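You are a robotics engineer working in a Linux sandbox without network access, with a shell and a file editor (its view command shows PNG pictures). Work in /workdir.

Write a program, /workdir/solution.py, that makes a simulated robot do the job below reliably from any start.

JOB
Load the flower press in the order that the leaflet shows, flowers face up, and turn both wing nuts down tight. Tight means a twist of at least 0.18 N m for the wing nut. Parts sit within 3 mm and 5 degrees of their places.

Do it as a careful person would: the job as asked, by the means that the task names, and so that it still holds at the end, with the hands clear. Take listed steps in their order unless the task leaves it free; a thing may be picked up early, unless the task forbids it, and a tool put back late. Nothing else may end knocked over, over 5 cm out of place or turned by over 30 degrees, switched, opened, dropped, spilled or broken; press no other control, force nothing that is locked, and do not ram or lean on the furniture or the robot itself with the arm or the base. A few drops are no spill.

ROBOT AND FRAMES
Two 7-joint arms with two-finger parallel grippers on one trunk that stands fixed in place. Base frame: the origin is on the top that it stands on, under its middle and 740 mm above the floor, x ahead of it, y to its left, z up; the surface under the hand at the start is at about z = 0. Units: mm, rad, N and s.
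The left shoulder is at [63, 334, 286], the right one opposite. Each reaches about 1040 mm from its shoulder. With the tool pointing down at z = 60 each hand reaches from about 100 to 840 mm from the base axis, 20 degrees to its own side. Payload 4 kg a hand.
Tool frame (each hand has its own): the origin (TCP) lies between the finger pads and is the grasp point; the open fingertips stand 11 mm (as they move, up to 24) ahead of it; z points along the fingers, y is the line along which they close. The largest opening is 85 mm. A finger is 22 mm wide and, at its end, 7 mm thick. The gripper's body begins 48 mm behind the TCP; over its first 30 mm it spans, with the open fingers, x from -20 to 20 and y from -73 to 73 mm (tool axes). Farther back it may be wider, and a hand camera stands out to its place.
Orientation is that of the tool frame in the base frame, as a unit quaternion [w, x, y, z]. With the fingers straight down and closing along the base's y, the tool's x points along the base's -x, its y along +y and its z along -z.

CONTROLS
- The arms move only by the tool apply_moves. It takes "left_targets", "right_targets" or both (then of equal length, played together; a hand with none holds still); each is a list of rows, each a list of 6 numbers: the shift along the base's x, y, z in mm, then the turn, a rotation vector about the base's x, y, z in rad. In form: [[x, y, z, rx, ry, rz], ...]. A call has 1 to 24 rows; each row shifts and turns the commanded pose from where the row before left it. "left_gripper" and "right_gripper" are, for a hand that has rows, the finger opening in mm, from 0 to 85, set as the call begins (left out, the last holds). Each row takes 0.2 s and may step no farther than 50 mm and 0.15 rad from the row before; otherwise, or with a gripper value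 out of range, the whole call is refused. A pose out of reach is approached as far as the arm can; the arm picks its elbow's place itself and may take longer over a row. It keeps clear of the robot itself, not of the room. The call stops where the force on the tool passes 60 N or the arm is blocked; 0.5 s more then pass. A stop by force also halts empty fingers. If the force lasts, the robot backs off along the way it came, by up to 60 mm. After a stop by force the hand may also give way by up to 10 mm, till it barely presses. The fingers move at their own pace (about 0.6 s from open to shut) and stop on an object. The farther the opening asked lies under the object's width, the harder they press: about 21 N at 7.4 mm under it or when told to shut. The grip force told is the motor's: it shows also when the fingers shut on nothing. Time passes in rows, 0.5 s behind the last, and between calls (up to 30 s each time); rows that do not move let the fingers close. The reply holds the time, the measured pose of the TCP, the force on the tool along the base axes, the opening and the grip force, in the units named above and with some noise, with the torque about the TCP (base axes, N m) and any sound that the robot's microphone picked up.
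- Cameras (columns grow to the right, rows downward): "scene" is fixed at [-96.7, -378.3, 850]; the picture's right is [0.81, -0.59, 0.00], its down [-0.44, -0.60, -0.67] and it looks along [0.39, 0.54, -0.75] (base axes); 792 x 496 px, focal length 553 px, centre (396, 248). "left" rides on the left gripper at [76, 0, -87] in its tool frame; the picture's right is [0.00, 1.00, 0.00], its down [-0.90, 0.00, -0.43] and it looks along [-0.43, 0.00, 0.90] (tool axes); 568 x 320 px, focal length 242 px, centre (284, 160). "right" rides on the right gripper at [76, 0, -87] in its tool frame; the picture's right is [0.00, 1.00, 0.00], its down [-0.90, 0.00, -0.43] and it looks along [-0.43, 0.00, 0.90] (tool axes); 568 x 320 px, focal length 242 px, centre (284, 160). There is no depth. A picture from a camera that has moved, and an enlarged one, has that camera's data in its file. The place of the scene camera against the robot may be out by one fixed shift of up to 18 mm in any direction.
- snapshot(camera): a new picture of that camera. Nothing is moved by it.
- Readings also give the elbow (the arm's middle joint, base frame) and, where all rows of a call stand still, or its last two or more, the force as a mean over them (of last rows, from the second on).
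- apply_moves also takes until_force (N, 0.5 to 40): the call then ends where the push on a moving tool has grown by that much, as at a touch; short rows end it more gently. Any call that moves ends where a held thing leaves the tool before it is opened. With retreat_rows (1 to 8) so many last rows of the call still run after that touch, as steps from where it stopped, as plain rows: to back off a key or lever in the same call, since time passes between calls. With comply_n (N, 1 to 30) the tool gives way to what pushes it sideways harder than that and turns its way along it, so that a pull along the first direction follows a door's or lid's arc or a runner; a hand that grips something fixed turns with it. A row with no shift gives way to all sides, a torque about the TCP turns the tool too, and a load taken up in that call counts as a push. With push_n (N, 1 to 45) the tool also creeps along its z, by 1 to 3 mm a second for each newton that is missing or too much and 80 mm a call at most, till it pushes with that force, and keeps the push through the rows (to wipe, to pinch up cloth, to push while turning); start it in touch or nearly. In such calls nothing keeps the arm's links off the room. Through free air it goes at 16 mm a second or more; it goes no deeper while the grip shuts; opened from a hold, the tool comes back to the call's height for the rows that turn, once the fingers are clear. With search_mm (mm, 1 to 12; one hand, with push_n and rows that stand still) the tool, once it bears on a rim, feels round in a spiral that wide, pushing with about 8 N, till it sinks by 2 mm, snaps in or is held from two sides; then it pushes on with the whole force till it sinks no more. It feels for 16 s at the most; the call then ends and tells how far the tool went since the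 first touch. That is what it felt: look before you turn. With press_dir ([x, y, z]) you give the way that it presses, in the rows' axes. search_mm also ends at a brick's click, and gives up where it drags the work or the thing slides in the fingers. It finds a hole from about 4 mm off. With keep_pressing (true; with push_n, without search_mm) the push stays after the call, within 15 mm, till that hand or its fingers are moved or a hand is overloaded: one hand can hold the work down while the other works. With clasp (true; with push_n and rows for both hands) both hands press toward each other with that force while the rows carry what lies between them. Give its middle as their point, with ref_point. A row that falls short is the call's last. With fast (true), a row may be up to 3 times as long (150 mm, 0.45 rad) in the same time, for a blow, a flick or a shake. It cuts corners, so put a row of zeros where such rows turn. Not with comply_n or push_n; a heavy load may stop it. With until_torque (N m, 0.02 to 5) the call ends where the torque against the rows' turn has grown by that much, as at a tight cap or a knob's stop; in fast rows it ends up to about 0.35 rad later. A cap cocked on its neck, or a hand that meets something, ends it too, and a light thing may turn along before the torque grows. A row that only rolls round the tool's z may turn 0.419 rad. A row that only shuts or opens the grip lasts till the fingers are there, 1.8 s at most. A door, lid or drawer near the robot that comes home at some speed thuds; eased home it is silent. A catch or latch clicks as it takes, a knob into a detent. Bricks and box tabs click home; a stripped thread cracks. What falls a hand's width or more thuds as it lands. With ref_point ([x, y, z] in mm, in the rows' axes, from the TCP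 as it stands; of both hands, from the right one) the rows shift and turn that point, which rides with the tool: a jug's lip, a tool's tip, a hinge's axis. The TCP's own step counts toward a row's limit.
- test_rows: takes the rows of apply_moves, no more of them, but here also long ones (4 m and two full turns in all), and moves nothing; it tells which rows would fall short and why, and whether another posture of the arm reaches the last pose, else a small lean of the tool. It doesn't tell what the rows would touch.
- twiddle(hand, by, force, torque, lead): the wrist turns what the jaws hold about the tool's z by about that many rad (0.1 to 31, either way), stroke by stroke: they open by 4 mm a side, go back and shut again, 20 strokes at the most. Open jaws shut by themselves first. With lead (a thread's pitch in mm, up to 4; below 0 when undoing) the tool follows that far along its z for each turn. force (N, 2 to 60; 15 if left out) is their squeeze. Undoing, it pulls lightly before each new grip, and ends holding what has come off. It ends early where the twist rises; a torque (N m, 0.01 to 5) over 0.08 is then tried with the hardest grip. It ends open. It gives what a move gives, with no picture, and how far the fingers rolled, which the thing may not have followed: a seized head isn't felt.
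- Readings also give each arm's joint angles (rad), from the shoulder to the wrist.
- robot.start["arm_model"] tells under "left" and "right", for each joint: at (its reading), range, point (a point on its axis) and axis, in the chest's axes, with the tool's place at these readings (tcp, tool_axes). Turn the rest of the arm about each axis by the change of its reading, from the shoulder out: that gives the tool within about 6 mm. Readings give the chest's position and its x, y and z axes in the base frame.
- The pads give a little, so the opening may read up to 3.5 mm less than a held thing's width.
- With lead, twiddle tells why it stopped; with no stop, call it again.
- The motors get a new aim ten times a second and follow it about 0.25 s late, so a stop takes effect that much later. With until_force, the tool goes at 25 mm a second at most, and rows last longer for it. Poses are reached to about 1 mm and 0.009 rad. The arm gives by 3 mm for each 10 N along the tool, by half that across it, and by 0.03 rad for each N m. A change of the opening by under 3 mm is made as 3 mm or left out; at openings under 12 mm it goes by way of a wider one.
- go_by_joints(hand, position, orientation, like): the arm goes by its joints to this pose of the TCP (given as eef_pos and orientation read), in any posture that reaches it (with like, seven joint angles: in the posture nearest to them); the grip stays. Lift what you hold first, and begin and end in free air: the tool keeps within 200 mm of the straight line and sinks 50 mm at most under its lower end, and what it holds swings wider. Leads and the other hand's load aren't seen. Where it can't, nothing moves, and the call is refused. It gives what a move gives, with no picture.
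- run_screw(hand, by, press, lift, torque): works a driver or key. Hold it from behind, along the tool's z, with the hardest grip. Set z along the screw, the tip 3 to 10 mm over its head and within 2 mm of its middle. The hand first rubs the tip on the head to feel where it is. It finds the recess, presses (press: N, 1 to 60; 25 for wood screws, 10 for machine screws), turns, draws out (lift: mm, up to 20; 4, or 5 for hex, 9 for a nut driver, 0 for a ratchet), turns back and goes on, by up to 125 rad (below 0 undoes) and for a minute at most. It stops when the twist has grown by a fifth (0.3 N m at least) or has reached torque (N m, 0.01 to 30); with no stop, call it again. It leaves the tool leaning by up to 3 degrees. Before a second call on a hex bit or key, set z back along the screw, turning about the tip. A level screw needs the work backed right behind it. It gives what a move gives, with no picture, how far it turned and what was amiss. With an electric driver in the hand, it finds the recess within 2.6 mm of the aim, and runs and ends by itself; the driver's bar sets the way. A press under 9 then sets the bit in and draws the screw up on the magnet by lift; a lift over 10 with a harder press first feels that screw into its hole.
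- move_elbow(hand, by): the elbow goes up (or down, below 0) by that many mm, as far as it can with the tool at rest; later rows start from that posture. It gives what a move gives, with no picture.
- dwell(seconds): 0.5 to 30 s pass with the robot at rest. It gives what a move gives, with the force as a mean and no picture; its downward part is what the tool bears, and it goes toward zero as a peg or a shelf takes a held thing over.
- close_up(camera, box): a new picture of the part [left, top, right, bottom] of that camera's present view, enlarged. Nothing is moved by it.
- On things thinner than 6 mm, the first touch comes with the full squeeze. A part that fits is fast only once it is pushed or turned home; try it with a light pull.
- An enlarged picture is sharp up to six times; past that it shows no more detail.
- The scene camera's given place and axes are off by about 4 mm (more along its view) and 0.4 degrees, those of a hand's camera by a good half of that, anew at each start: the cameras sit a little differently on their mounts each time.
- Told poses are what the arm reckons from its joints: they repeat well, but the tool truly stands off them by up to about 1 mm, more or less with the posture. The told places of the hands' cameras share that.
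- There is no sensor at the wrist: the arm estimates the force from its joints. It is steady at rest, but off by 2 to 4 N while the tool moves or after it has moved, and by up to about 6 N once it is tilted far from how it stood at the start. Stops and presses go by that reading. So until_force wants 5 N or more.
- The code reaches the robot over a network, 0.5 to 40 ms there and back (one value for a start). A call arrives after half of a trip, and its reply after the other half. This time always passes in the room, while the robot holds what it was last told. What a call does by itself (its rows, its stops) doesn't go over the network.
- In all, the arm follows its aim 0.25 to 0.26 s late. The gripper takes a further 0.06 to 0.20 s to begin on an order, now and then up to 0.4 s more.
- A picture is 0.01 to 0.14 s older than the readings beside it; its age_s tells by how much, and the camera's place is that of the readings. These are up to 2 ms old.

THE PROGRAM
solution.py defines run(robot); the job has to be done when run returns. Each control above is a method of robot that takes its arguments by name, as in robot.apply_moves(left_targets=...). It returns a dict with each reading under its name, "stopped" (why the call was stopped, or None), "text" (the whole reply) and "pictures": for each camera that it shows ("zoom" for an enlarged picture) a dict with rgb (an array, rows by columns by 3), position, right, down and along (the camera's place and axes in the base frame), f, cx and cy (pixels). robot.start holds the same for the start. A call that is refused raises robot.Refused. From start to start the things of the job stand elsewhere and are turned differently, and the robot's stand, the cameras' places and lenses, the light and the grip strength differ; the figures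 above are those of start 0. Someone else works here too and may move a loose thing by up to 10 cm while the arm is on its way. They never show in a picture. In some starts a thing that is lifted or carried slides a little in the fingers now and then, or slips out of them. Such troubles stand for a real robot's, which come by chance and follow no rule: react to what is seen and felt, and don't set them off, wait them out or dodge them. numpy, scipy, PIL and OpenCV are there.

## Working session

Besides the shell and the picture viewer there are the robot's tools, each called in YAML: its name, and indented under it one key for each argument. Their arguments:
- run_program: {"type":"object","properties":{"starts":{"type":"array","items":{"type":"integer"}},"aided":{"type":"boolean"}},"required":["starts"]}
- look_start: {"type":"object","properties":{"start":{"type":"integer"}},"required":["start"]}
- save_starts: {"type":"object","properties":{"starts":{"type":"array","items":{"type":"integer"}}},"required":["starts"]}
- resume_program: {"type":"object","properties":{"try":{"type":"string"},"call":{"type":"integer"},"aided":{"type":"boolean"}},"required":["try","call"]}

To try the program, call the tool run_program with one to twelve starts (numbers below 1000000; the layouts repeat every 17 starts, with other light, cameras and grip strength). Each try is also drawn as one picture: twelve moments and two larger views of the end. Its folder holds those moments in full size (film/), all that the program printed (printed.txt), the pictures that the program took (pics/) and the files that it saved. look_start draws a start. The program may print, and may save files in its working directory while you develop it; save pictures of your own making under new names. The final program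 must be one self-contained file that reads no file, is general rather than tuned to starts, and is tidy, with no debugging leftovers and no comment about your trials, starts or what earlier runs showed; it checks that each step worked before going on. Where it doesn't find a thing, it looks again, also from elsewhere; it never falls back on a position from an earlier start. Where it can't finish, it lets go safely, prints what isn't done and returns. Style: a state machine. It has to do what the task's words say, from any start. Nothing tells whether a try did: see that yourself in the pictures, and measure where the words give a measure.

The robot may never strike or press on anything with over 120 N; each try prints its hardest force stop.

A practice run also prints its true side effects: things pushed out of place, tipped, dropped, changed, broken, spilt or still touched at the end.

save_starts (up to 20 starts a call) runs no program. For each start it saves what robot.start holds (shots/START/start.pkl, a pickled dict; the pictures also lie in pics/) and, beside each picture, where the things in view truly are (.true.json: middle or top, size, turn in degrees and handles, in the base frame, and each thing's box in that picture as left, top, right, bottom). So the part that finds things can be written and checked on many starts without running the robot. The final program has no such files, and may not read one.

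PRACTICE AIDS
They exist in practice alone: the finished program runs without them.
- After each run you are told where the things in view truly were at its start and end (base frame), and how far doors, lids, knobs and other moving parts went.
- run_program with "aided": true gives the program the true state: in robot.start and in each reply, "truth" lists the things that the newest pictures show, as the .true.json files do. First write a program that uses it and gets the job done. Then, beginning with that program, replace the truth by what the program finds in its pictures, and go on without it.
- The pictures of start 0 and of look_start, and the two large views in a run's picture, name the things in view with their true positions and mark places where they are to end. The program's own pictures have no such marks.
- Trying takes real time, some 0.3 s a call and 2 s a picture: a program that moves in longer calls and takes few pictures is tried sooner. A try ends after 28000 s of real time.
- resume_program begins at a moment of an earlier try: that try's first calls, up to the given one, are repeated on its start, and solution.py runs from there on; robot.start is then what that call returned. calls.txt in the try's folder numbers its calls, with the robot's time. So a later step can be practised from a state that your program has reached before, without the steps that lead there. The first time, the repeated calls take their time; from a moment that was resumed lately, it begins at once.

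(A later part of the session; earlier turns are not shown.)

View /workdir/w/m0.png

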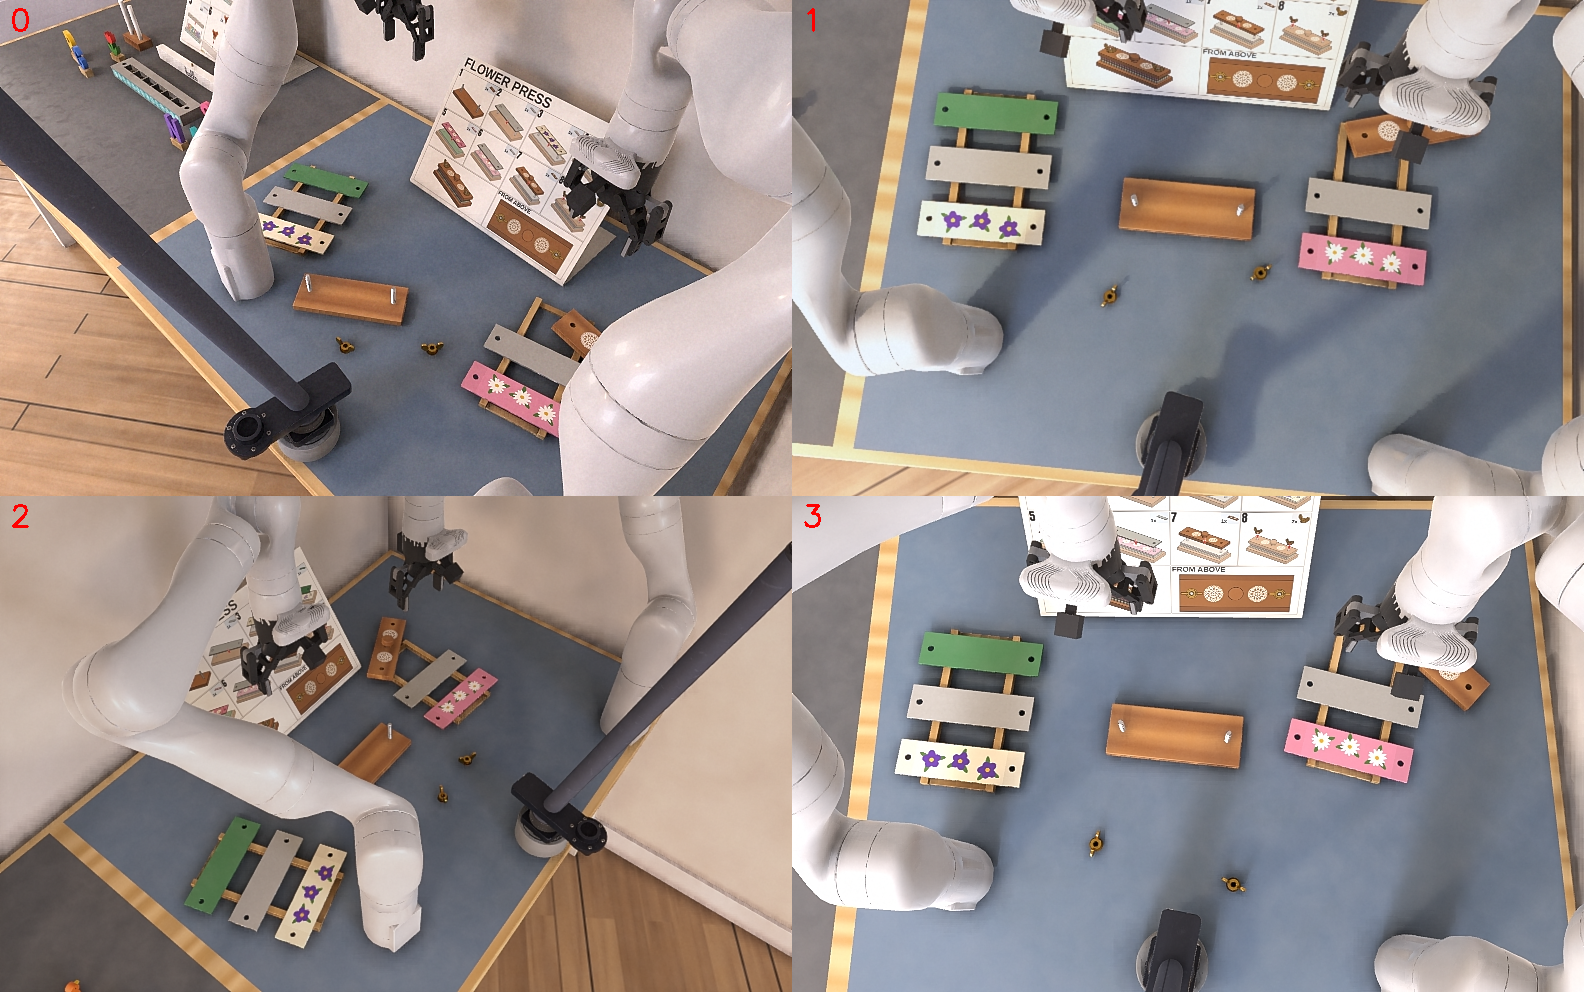

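View /workdir/w/m1.png

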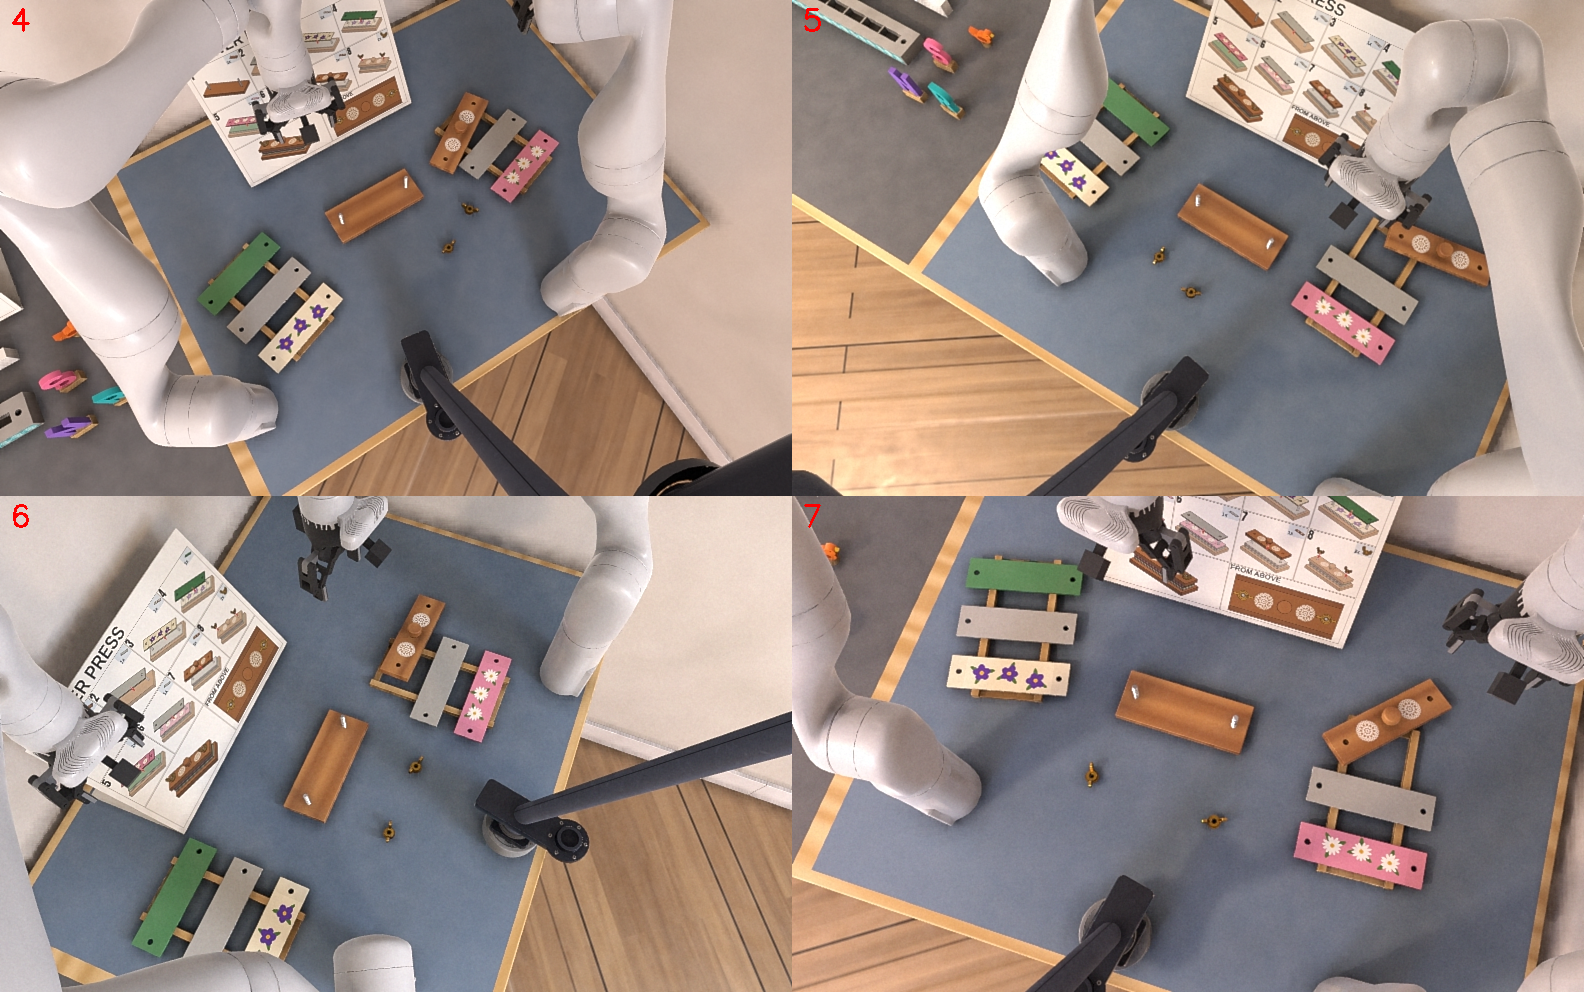

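View /workdir/w/m2.png

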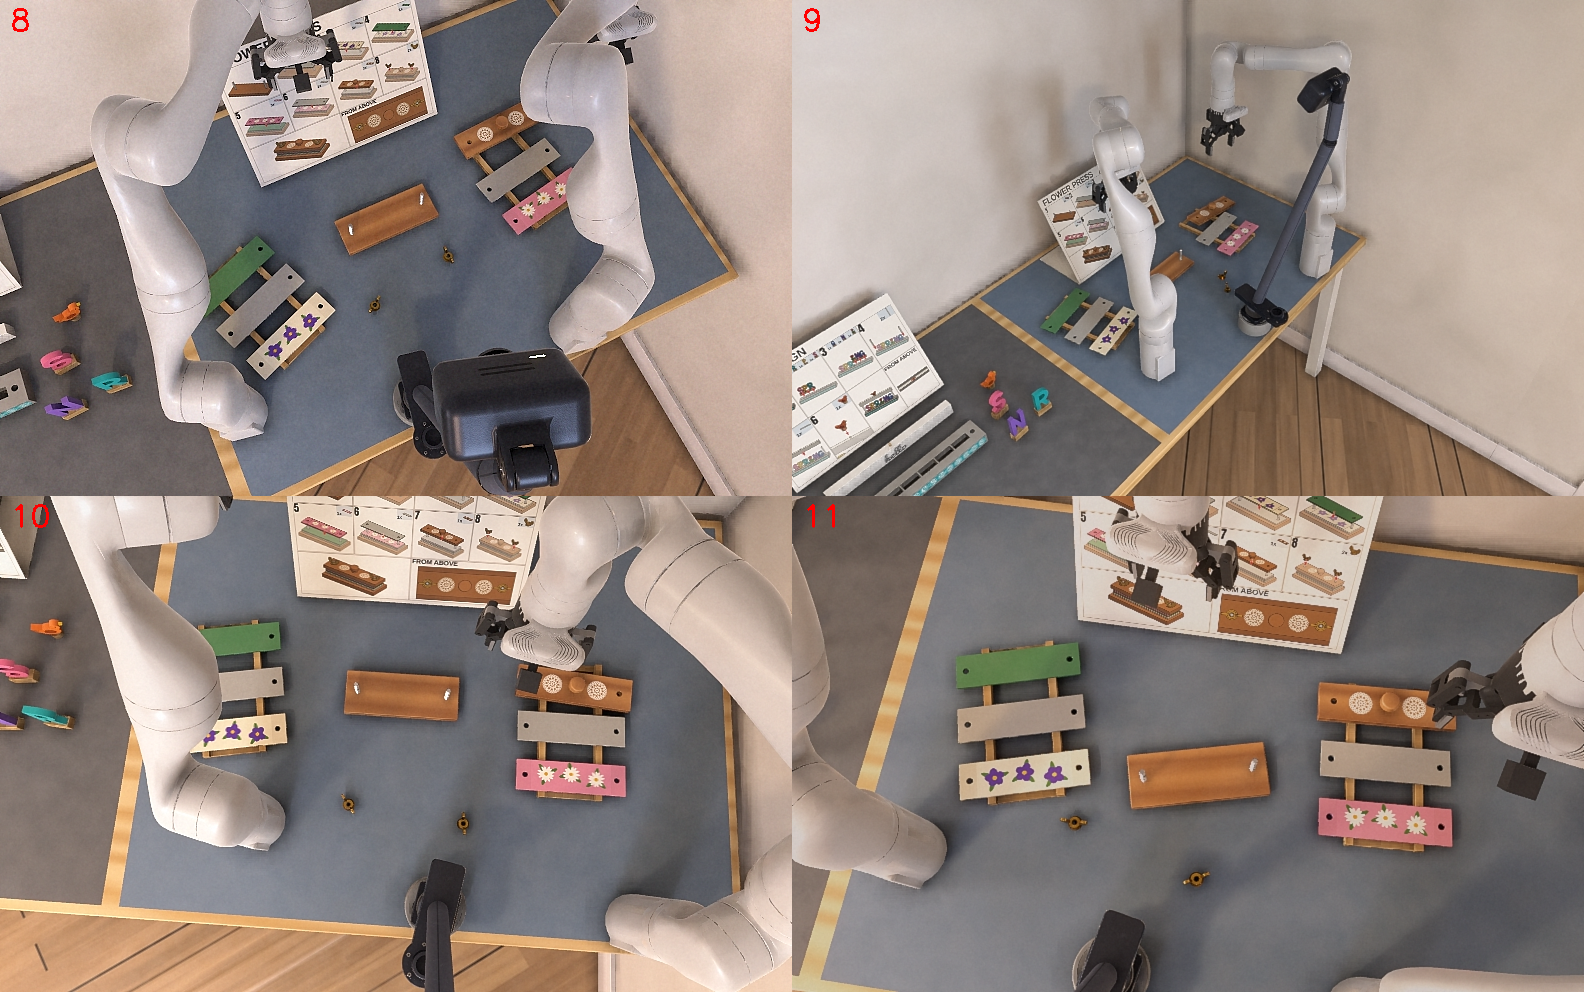

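View /workdir/w/m3.png

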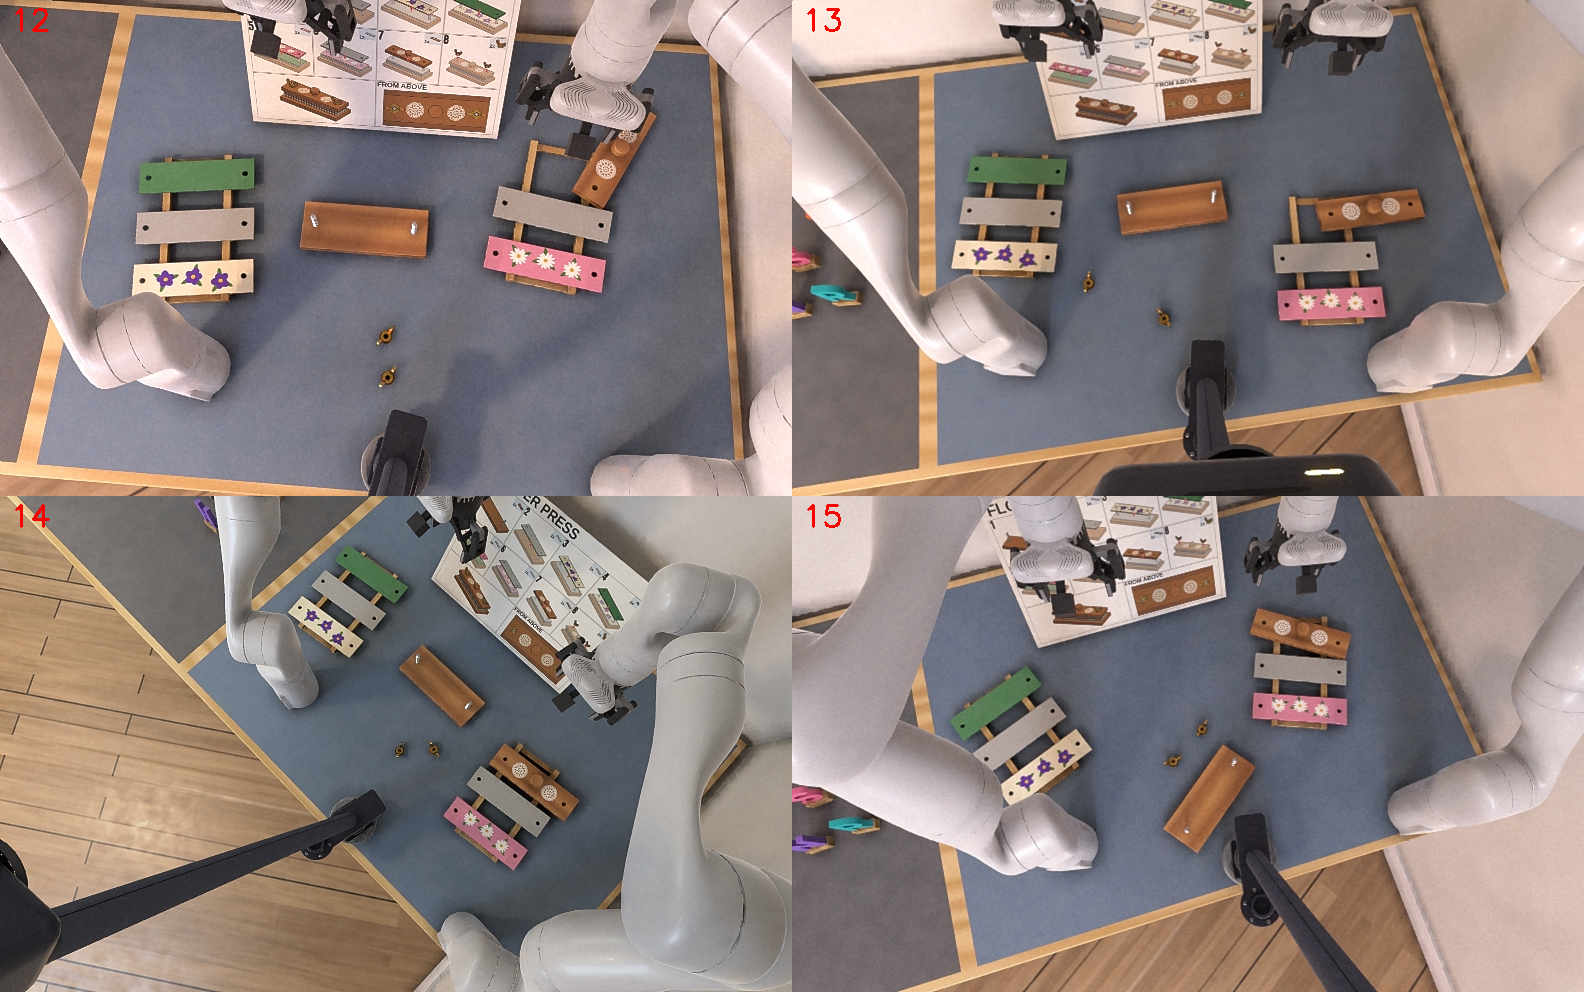

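```bash
cd /workdir; cat > solution.py <<'EOF'
import numpy as np, json
def run(robot):
    print(json.dumps(robot.start['truth'])[:3000])
    print(robot.start.keys())
    r=robot.close_up(camera='scene',box=[400,45,630,290])
    print(r.keys(), r['text'])
    for k,p in r['pictures'].items(): print(k,{a:(b.shape if a=='rgb' else b) for a,b in p.items()})
    r=robot.close_up(camera='scene',box=[280,260,450,370])
    r=robot.close_up(camera='scene',box=[325,330,365,360])
    r=robot.close_up(camera='right',box=[140,70,320,170])
    for k,p in r['pictures'].items(): print(k,{a:(b.shape if a=='rgb' else b) for a,b in p.items()})
    r=robot.snapshot(camera='left')
    print(r.keys(), r['text'])
    r=robot.apply_moves(left_targets=[[-10,0,0,0,0,0]]*3)
    print(r.keys(), r['text'], r['pictures'].keys())
    r=robot.test_rows(left_targets=[[-300,-200,-200,0,0,0],[0,0,0,0,0,3.0]])
    print(r.keys(), r['text'])
    print([a for a in dir(robot) if not a.startswith('_')])
EOF
```

```text
(no output)
```

run_program:
  starts: [0]
  aided: true

```text
start 0: the program ran to its end; ended at 1 s after 7 calls; force stops 0; side effects: none; picture: runs/002_start0/film.png
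truly, at the start (base frame, mm): press base middle [193.0, 173.0, 30.0], turned 134.0 degrees; vent card middle [383.0, -128.0, 14.0], turned -67.0 degrees; violet blotter middle [176.0, 389.0, 14.0], turned -58.0 degrees; felt pad middle [324.0, 484.0, 14.0], turned -58.0 degrees; daisy blotter middle [302.0, -163.0, 14.0], turned -67.0 degrees; vent card middle [250.0, 437.0, 14.0], turned -58.0 degrees; top board middle [477.0, -197.0, 26.0], turned -87.0 degrees; wing nut middle [128.0, 93.0, 11.0], turned -70.0 degrees; wing nut middle [249.0, 1.0, 11.0], turned -29.0 degrees; slatted rest middle [383.0, -128.0, 6.0], turned -67.0 degrees; flower press leaflet middle [607.0, 185.0, 133.0], turned -82.0 degrees; slatted rest middle [250.0, 437.0, 6.0], turned -58.0 degrees
truly, at the end (base frame, mm): press base middle [193.0, 173.0, 30.0], turned 134.0 degrees; vent card middle [383.0, -128.0, 14.0], turned -67.0 degrees; violet blotter middle [176.0, 389.0, 14.0], turned -58.0 degrees; felt pad middle [324.0, 484.0, 14.0], turned -58.0 degrees; daisy blotter middle [302.0, -163.0, 14.0], turned -67.0 degrees; vent card middle [250.0, 437.0, 14.0], turned -58.0 degrees; top board middle [477.0, -197.0, 26.0], turned -87.0 degrees; wing nut middle [128.0, 93.0, 11.0], turned -70.0 degrees; wing nut middle [249.0, 1.0, 11.0], turned -29.0 degrees; slatted rest middle [383.0, -128.0, 6.0], turned -67.0 degrees; flower press leaflet middle [607.0, 185.0, 133.0], turned -82.0 degrees; slatted rest middle [250.0, 437.0, 6.0], turned -58.0 degrees
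, 'right_eef_pos', 'right_orientation', 'right_wrist_force', 'right_moment', 'right_opening', 'right_grip_force', 'right_joint angles', 'right_elbow', 'chest position', 'chest axes', 'truth', 'pictures', 'arm_model'])
dict_keys(['stopped', 'text', '2.02 times; it has an f, cx and cy of its own', 'truth', 'pictures']) 2.02 times; it has an f, cx and cy of its own
zoom {'position': array([ -96.7, -378.3,  850. ]), 'right': array([ 0.8093, -0.5874,  0.    ]), 'down': array([-0.4383, -0.6039, -0.6657]), 'along': array([ 0.391 ,  0.5387, -0.7462]), 'f': 1120.0, 'cx': 155.1, 'cy': 411.0, 'age_s': 0.037, 'rgb': (496, 792, 3)}
zoom {'position': array([ 370.3, -112. ,  372.3]), 'right': array([0.0014, 1.    , 0.0018]), 'down': array([ 0.9022, -0.0021,  0.4315]), 'along': array([ 0.4315,  0.001 , -0.9022]), 'f': 765.3, 'cx': 454.4, 'cy': 286.2, 'age_s': 0.042, 'rgb': (320, 568, 3)}
dict_keys(['stopped', 'text', 'taken', 'truth', 'pictures']) taken
dict_keys(['stopped', 'text', 'clock', 'left_eef_pos', 'left_orientation', 'left_wrist_force', 'left_moment', 'left_opening', 'left_grip_force', 'left_joint angles', 'left_elbow', 'right_eef_pos', 'right_orientation', 'right_wrist_force', 'right_moment', 'right_opening', 'right_grip_force', 'right_joint angles', 'right_elbow', "left joints allow a turn about the tool's z of", 'chest position', 'chest axes', 'truth', 'pictures']) clock: 1.4
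left_eef_pos: [449.6, 403.4, 327.9]
left_orientation: [0.002, 0.0, 1.0, 0.0]
left_wrist_force: [0.3, -0.2, 1.4]
left_moment: [0.11, 0.19, -0.06]
left_opening: 85.1
left_grip_force: 0.1
left_joint angles: [0.74, 0.408, 1.361, 1.583, -0.403, 1.475, -2.499]
left_elbow: [195.1, 220.9, 669.9]
right_eef_pos: [446.0, -112.3, 285.8]
right_orientation: [0.0, 0.0, 1.0, 0.0]
right_wrist_force: [0.4, -0.3, 0.5]
right_moment: [0.05, 0.09, 0.0]
right_opening: 85.1
right_grip_force: 0.2
right_joint angles: [0.103, 0.407, -0.602, 1.494, 0.234, 1.312, 2.414]
right_elbow: [223.0, -320.0, 674.1]
left joints allow a turn about the tool's z of: [5.934, -1.047]
chest position: [0.2, -0.1, 285.7]
chest axes: [[1.0, 0.0, 0.0], [0.0, 1.0, 0.0], [0.0, 0.0, 1.0]] dict_keys([])
dict_keys(['stopped', 'text', 'left hand would fall short', 'truth', 'pictures']) left hand would fall short: row 1, 2 (row 1: the arm would meet the robot's body; short by 72.0 mm and 0.0 rad; no clear posture reaches the last pose from here; it does with the tool turned by [0.262, -0.035, 0.0] rad about the base axes)
['Refused', 'start']
```

look_start:
  start: 15

```text
clock: 0.0
left_eef_pos: [394.9, 235.9, 344.2]
left_orientation: [0.0, 0.0, 1.0, 0.0]
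left_wrist_force: [0.0, 0.0, 0.0]
left_moment: [0.0, 0.0, 0.0]
left_opening: 85.2
left_grip_force: 0.0
left_joint angles: [-0.363, 0.14, -0.728, 1.627, 0.094, 1.41, 2.766]
left_elbow: [107.9, 355.9, 703.1]
right_eef_pos: [449.5, -95.1, 245.3]
right_orientation: [0.0, 0.0, 1.0, 0.0]
right_wrist_force: [0.0, 0.0, 0.0]
right_moment: [0.0, 0.0, 0.0]
right_opening: 85.2
right_grip_force: 0.1
right_joint angles: [0.185, 0.457, -0.534, 1.545, 0.243, 1.208, 2.381]
right_elbow: [241.1, -303.2, 664.8]
chest position: [0.0, 0.0, 285.9]
chest axes: [[1.0, 0.0004, 0.0], [-0.0004, 1.0, 0.0], [0.0, 0.0, 1.0]]
pictures: runs/003_start15/pics/000_scene.png, runs/003_start15/pics/000_right.png, runs/003_start15/pics/000_left.png
```

```bash
cd /workdir; ls -R runs/002_start0; cat runs/002_start0/calls.txt; head -c 1500 runs/002_start0/printed.txt
```

```text
runs/002_start0:
calls.txt
film
film.png
pics
printed.txt
solution.py

runs/002_start0/film:
00_0s.png
01_0s.png
02_0s.png
03_0s.png
04_0s.png
05_0s.png
06_1s.png
07_1s.png
08_1s.png
09_1s.png
10_1s.png
11_1s.png

runs/002_start0/pics:
000_left.json
000_left.png
000_right.json
000_right.png
000_scene.json
000_scene.png
001_zoom.json
001_zoom.png
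002_zoom.json
002_zoom.png
003_zoom.json
003_zoom.png
004_zoom.json
004_zoom.png
005_left.json
005_left.png
1 0.0 s close_up
2 0.1 s close_up
3 0.1 s close_up
4 0.2 s close_up
5 0.2 s snapshot
6 1.4 s apply_moves
7 1.4 s test_rows
[{"name": "press base", "centre": [193.0, 173.0, 30.0], "size": [204.0, 80.0, 59.0], "yaw": 134.0, "tilt": 0, "foot_top_z": [0.0, 59.0]}, {"name": "vent card", "centre": [383.0, -128.0, 14.0], "size": [190.0, 54.0, 4.0], "yaw": -67.0, "tilt": 0, "foot_top_z": [12.0, 16.0]}, {"name": "violet blotter", "centre": [176.0, 389.0, 14.0], "size": [190.0, 54.0, 4.0], "yaw": -58.0, "tilt": 0, "foot_top_z": [12.0, 16.0]}, {"name": "felt pad", "centre": [324.0, 484.0, 14.0], "size": [190.0, 54.0, 4.0], "yaw": -58.0, "tilt": 0, "foot_top_z": [12.0, 16.0]}, {"name": "daisy blotter", "centre": [302.0, -163.0, 14.0], "size": [190.0, 54.0, 4.0], "yaw": -67.0, "tilt": 0, "foot_top_z": [12.0, 16.0]}, {"name": "vent card", "centre": [250.0, 437.0, 14.0], "size": [190.0, 54.0, 4.0], "yaw": -58.0, "tilt": 0, "foot_top_z": [12.0, 16.0]}, {"name": "top board", "centre": [477.0, -197.0, 26.0], "size": [204.0, 58.0, 34.0], "yaw": -87.0, "tilt": 5, "foot_top_z": [0.0, 51.0]}, {"name": "wing nut", "centre": [128.0, 93.0, 11.0], "size": [39.0, 21.0, 21.0], "yaw": -70.0, "tilt": 0, "foot_top_z": [0.0, 21.0]}, {"name": "wing nut", "centre": [249.0, 1.0, 11.0], "size": [39.0, 21.0, 21.0], "yaw": -29.0, "tilt": 0, "foot_top_z": [0.0, 21.0]}, {"name": "slatted rest", "centre": [383.0, -128.0, 6.0], "size": [112.0, 250.0, 12.0], "yaw": -67.0, "tilt": 0, "foot_top_z": [0.0, 12.0]}, {"name": "flower press leaflet", "centre": [607.0, 185.0, 133.0], "size": [420.0, 193.0, 265.0], "yaw": -82.0, "tilt": 0, "foot_to
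```

View /workdir/runs/002_start0/film.png

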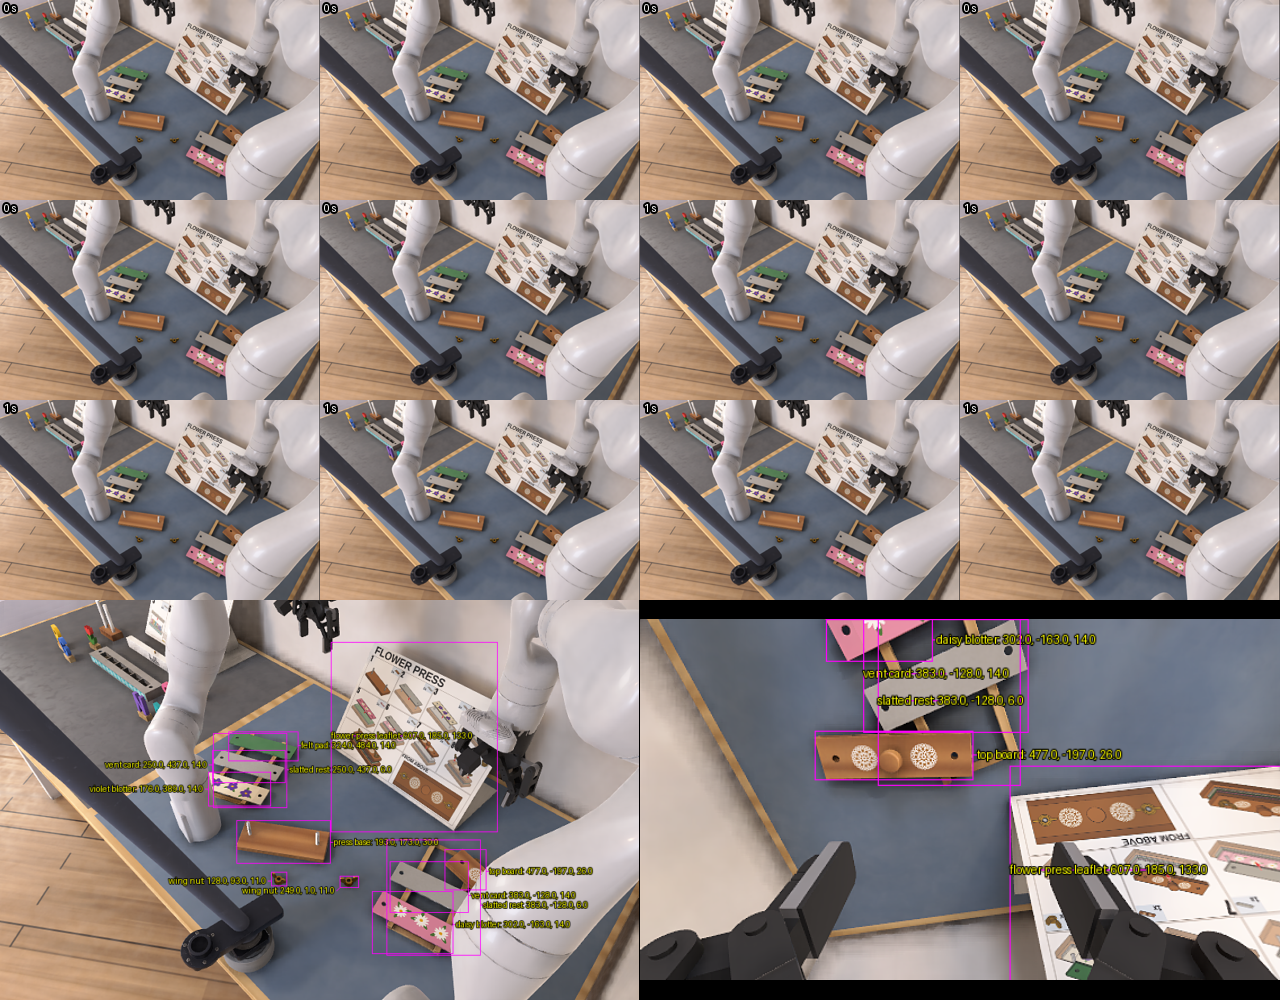

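```bash
cd /workdir; python3 -c "
import cv2,numpy as np
g=[cv2.resize(cv2.imread(f'runs/002_start0/pics/00{i}_zoom.png'),(792,496)) for i in (1,2,3,4)]
cv2.imwrite('w/a.png',np.vstack([np.hstack(g[:2]),np.hstack(g[2:])]))"
```

```text
(no output)
```

View /workdir/w/a.png

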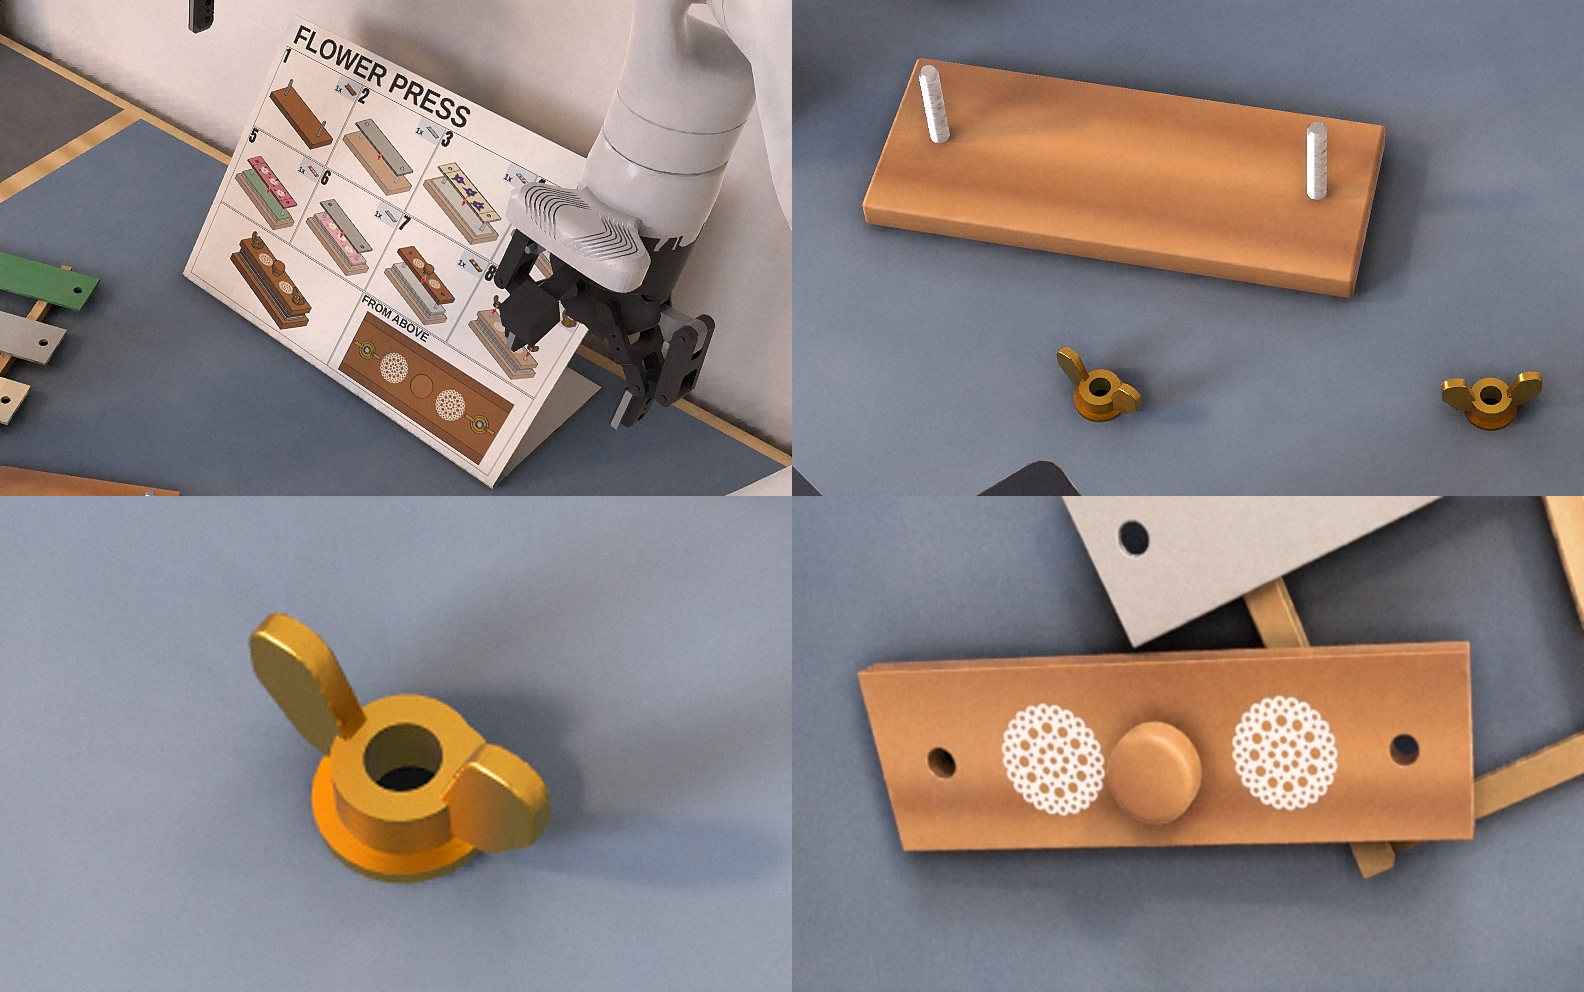

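```bash
cd /workdir
mkdir -p dev; cat > dev/kin0.py <<'EOF'
import pickle,numpy as np
from scipy.spatial.transform import Rotation as Rot
for i in (0,5,9):
  s=pickle.load(open(f'/workdir/shots/{i}/start.pkl','rb'))
  for h in ('left','right'):
    m=s['arm_model'][h]
    at=np.array(m['at']);P=np.array(m['point'])+s['chest position'];A=np.array(m['axis'])
    def fk(q):
        R=np.eye(3);t=np.zeros(3);pts=[];ax=[]
        for k in range(7):
            pts.append(R@P[k]+t);ax.append(R@A[k])
            Rk=Rot.from_rotvec(A[k]/np.linalg.norm(A[k])*(q[k]-at[k])).as_matrix()
            t=t+R@(P[k]-Rk@P[k]);R=R@Rk
        return R@(np.array(m['tcp'])+s['chest position'])+t,R@np.array(m['tool_axes']).T,np.array(pts),np.array(ax)
    p,R,pts,ax=fk(np.zeros(7))
    np.set_printoptions(precision=2,suppress=True,linewidth=200)
    print(i,h,p,R.ravel());print(np.hstack([pts,ax]))
EOF
python3 dev/kin0.py | head -34
```

```text
0 left [  60.1   328.49 1330.31] [-1.  0.  0. -0. -1. -0.  0. -0.  1.]
[[  60.2   329.9   157.4     0.      0.     -1.  ]
 [  60.18  335.26  285.7     0.      1.      0.  ]
 [  60.12  341.62  496.14   -0.     -0.      1.  ]
 [  60.18  335.18  706.47    0.      1.      0.  ]
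 [  60.2   328.84  914.89   -0.     -0.      1.  ]
 [  60.14  328.67 1020.81   -0.      1.      0.  ]
 [  60.11  328.44 1188.31    0.     -0.      1.  ]]
0 right [  60.17 -328.81 1330.25] [-1. -0. -0.  0. -1. -0. -0. -0.  1.]
[[  60.2  -330.1   157.4     0.      0.      1.  ]
 [  60.25 -335.43  285.7     0.      1.      0.  ]
 [  60.16 -341.9   496.11    0.     -0.     -1.  ]
 [  60.25 -335.5   706.45    0.      1.      0.  ]
 [  60.23 -329.13  914.87    0.      0.     -1.  ]
 [  60.19 -328.92 1020.75    0.      1.     -0.  ]
 [  60.17 -328.77 1188.25    0.      0.     -1.  ]]
5 left [  59.9   328.62 1330.45] [-1. -0.  0.  0. -1. -0.  0. -0.  1.]
[[  59.9   330.1   157.5     0.      0.     -1.  ]
 [  59.86  335.51  285.8    -0.      1.      0.  ]
 [  59.89  341.81  496.21    0.     -0.      1.  ]
 [  59.89  335.5   706.61    0.      1.      0.  ]
 [  59.91  329.06  915.01    0.     -0.      1.  ]
 [  59.93  328.85 1020.95    0.      1.      0.  ]
 [  59.91  328.65 1188.35    0.     -0.      1.  ]]
5 right [  59.82 -328.6  1330.42] [-1. -0.  0.  0. -1. -0.  0. -0.  1.]
[[  59.9  -329.9   157.5     0.      0.      1.  ]
 [  59.93 -335.29  285.8    -0.      1.      0.  ]
 [  59.93 -341.63  496.22    0.      0.     -1.  ]
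 [  59.9  -335.29  706.56    0.      1.      0.  ]
 [  59.84 -328.89  914.97    0.     -0.     -1.  ]
 [  59.83 -328.75 1020.92    0.      1.      0.  ]
 [  59.85 -328.57 1188.42   -0.      0.     -1.  ]]
9 left [  60.24  328.35 1330.61] [-1. -0.  0.  0. -1.  0.  0.  0.  1.]
[[  60.1   329.7   157.6     0.      0.     -1.  ]
```

save_starts:
  starts: [17,18,19,34,1000,54321]

```text
shots/17: start.pkl, pics/000_scene.true.json, pics/000_right.true.json, pics/000_left.true.json
shots/18: start.pkl, pics/000_scene.true.json, pics/000_right.true.json, pics/000_left.true.json
shots/19: start.pkl, pics/000_scene.true.json, pics/000_right.true.json, pics/000_left.true.json
shots/34: start.pkl, pics/000_scene.true.json, pics/000_right.true.json, pics/000_left.true.json
shots/1000: start.pkl, pics/000_scene.true.json, pics/000_right.true.json, pics/000_left.true.json
shots/54321: start.pkl, pics/000_scene.true.json, pics/000_right.true.json, pics/000_left.true.json
```

```bash
cd /workdir; python3 -c "
import cv2,numpy as np,json,pickle
ims=[]
for i in (17,18,19,34,1000,54321):
    s=pickle.load(open(f'shots/{i}/start.pkl','rb'))
    im=s['pictures']['scene']['rgb'][:,:,::-1].copy()
    cv2.putText(im,str(i),(10,30),0,1,(0,0,255),2);ims.append(cv2.resize(im,None,fx=.67,fy=.67,interpolation=cv2.INTER_AREA))
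    print(i,i%17,s['pictures']['scene']['position'],s['left_eef_pos'],[(t['name'][:5],t['centre'][:2],t['yaw']) for t in json.load(open(f'shots/{i}/pics/000_scene.true.json'))['things'] if t['name'][:3] in ('pre','top','win')])
cv2.imwrite('w/a.png',np.vstack([np.hstack(ims[:3]),np.hstack(ims[3:])]))
"
```

```text
17 0 [ -38.   -32.5 1015.3] [490.4, 389.8, 282.8] [('press', [193.0, 173.0], 134.0), ('top b', [477.0, -197.0], -87.0), ('wing ', [128.0, 93.0], -70.0), ('wing ', [249.0, 1.0], -29.0)]
18 1 [  43.2 -127.9 1020.6] [419.4, 189.3, 316.6] [('press', [341.0, 76.0], -79.0), ('top b', [565.0, -227.0], -62.0), ('wing ', [178.0, 150.0], 164.0), ('wing ', [277.0, -60.0], -40.0)]
19 2 [-713.6 1076.2 1026.5] [488.7, 392.9, 315.4] [('press', [341.0, 146.0], -79.0), ('top b', [560.0, -105.0], 130.0), ('wing ', [182.0, 83.0], 151.0), ('wing ', [214.0, -16.0], 72.0)]
34 0 [  52.    83.2 1054.8] [435.4, 324.8, 299.6] [('press', [193.0, 173.0], 134.0), ('top b', [476.0, -197.0], -87.0), ('wing ', [128.0, 93.0], -70.0), ('wing ', [249.0, 1.0], -30.0)]
1000 14 [  81.9  -92.4 1038.6] [394.5, 235.7, 304.0] [('press', [341.0, 146.0], -79.0), ('top b', [379.0, -155.0], 107.0), ('wing ', [173.0, 74.0], 40.0), ('wing ', [238.0, 32.0], -95.0)]
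54321 6 [ -65.4  -48.8 1029. ] [496.0, 222.2, 307.8] [('press', [341.0, 76.0], -79.0), ('top b', [350.0, -239.0], 99.0), ('wing ', [177.0, 121.0], -67.0), ('wing ', [202.0, -9.0], 82.0)]
```

View /workdir/w/a.png

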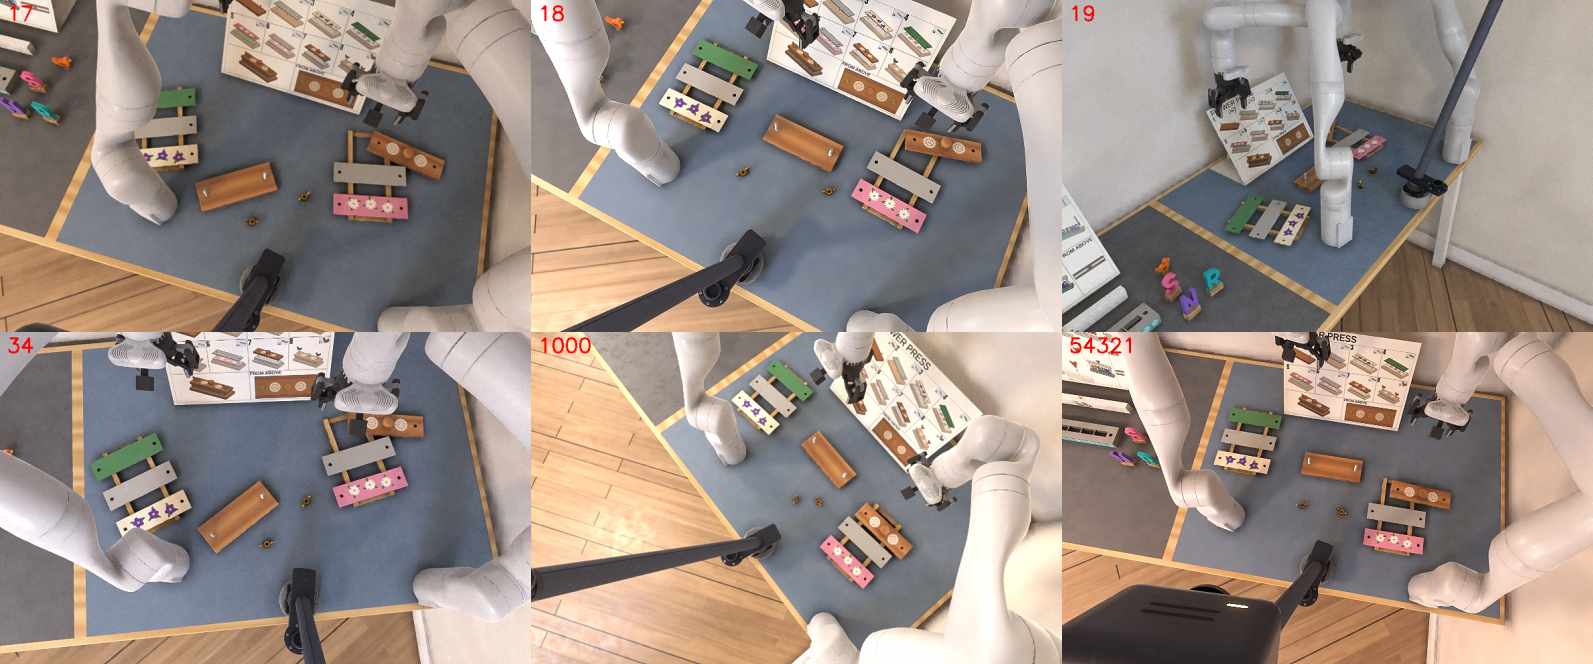

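```bash
cd /workdir; cat > dev/mast.py <<'EOF'
import cv2,numpy as np,pickle
def proj(p,X):
    d=np.atleast_2d(X)-p['position']
    return np.c_[d@p['right'],d@p['down']]/(d@p['along'])[:,None]*p['f']+[p['cx'],p['cy']]
ims=[]
for i in (0,2,6,14,19,3):
    p=pickle.load(open(f'shots/{i}/start.pkl','rb'))['pictures']['scene']
    c=proj(p,[0,0,100])[0]
    k=3.2
    M=np.array([[k,0,260-k*c[0]],[0,k,260-k*c[1]]])
    im=cv2.warpAffine(p['rgb'][:,:,::-1],M,(520,520),flags=cv2.INTER_CUBIC)
    def line(a,b,col):
        u=proj(p,np.array([a,b],float))@M[:,:2].T+M[:,2]
        cv2.line(im,tuple(u[0].astype(int)),tuple(u[1].astype(int)),col,1)
    line([0,0,0],[0,0,300],(0,0,255))
    for z,col in ((0,(0,255,0)),(50,(255,0,0)),(100,(0,255,255))):
        line([-50,0,z],[100,0,z],col);line([0,-50,z],[0,50,z],col);line([50,-25,z],[50,25,z],col)
    ims.append(im)
cv2.imwrite('w/a.png',np.vstack([np.hstack(ims[:3]),np.hstack(ims[3:])]))
EOF
python3 dev/mast.py
```

```text
(no output)
```

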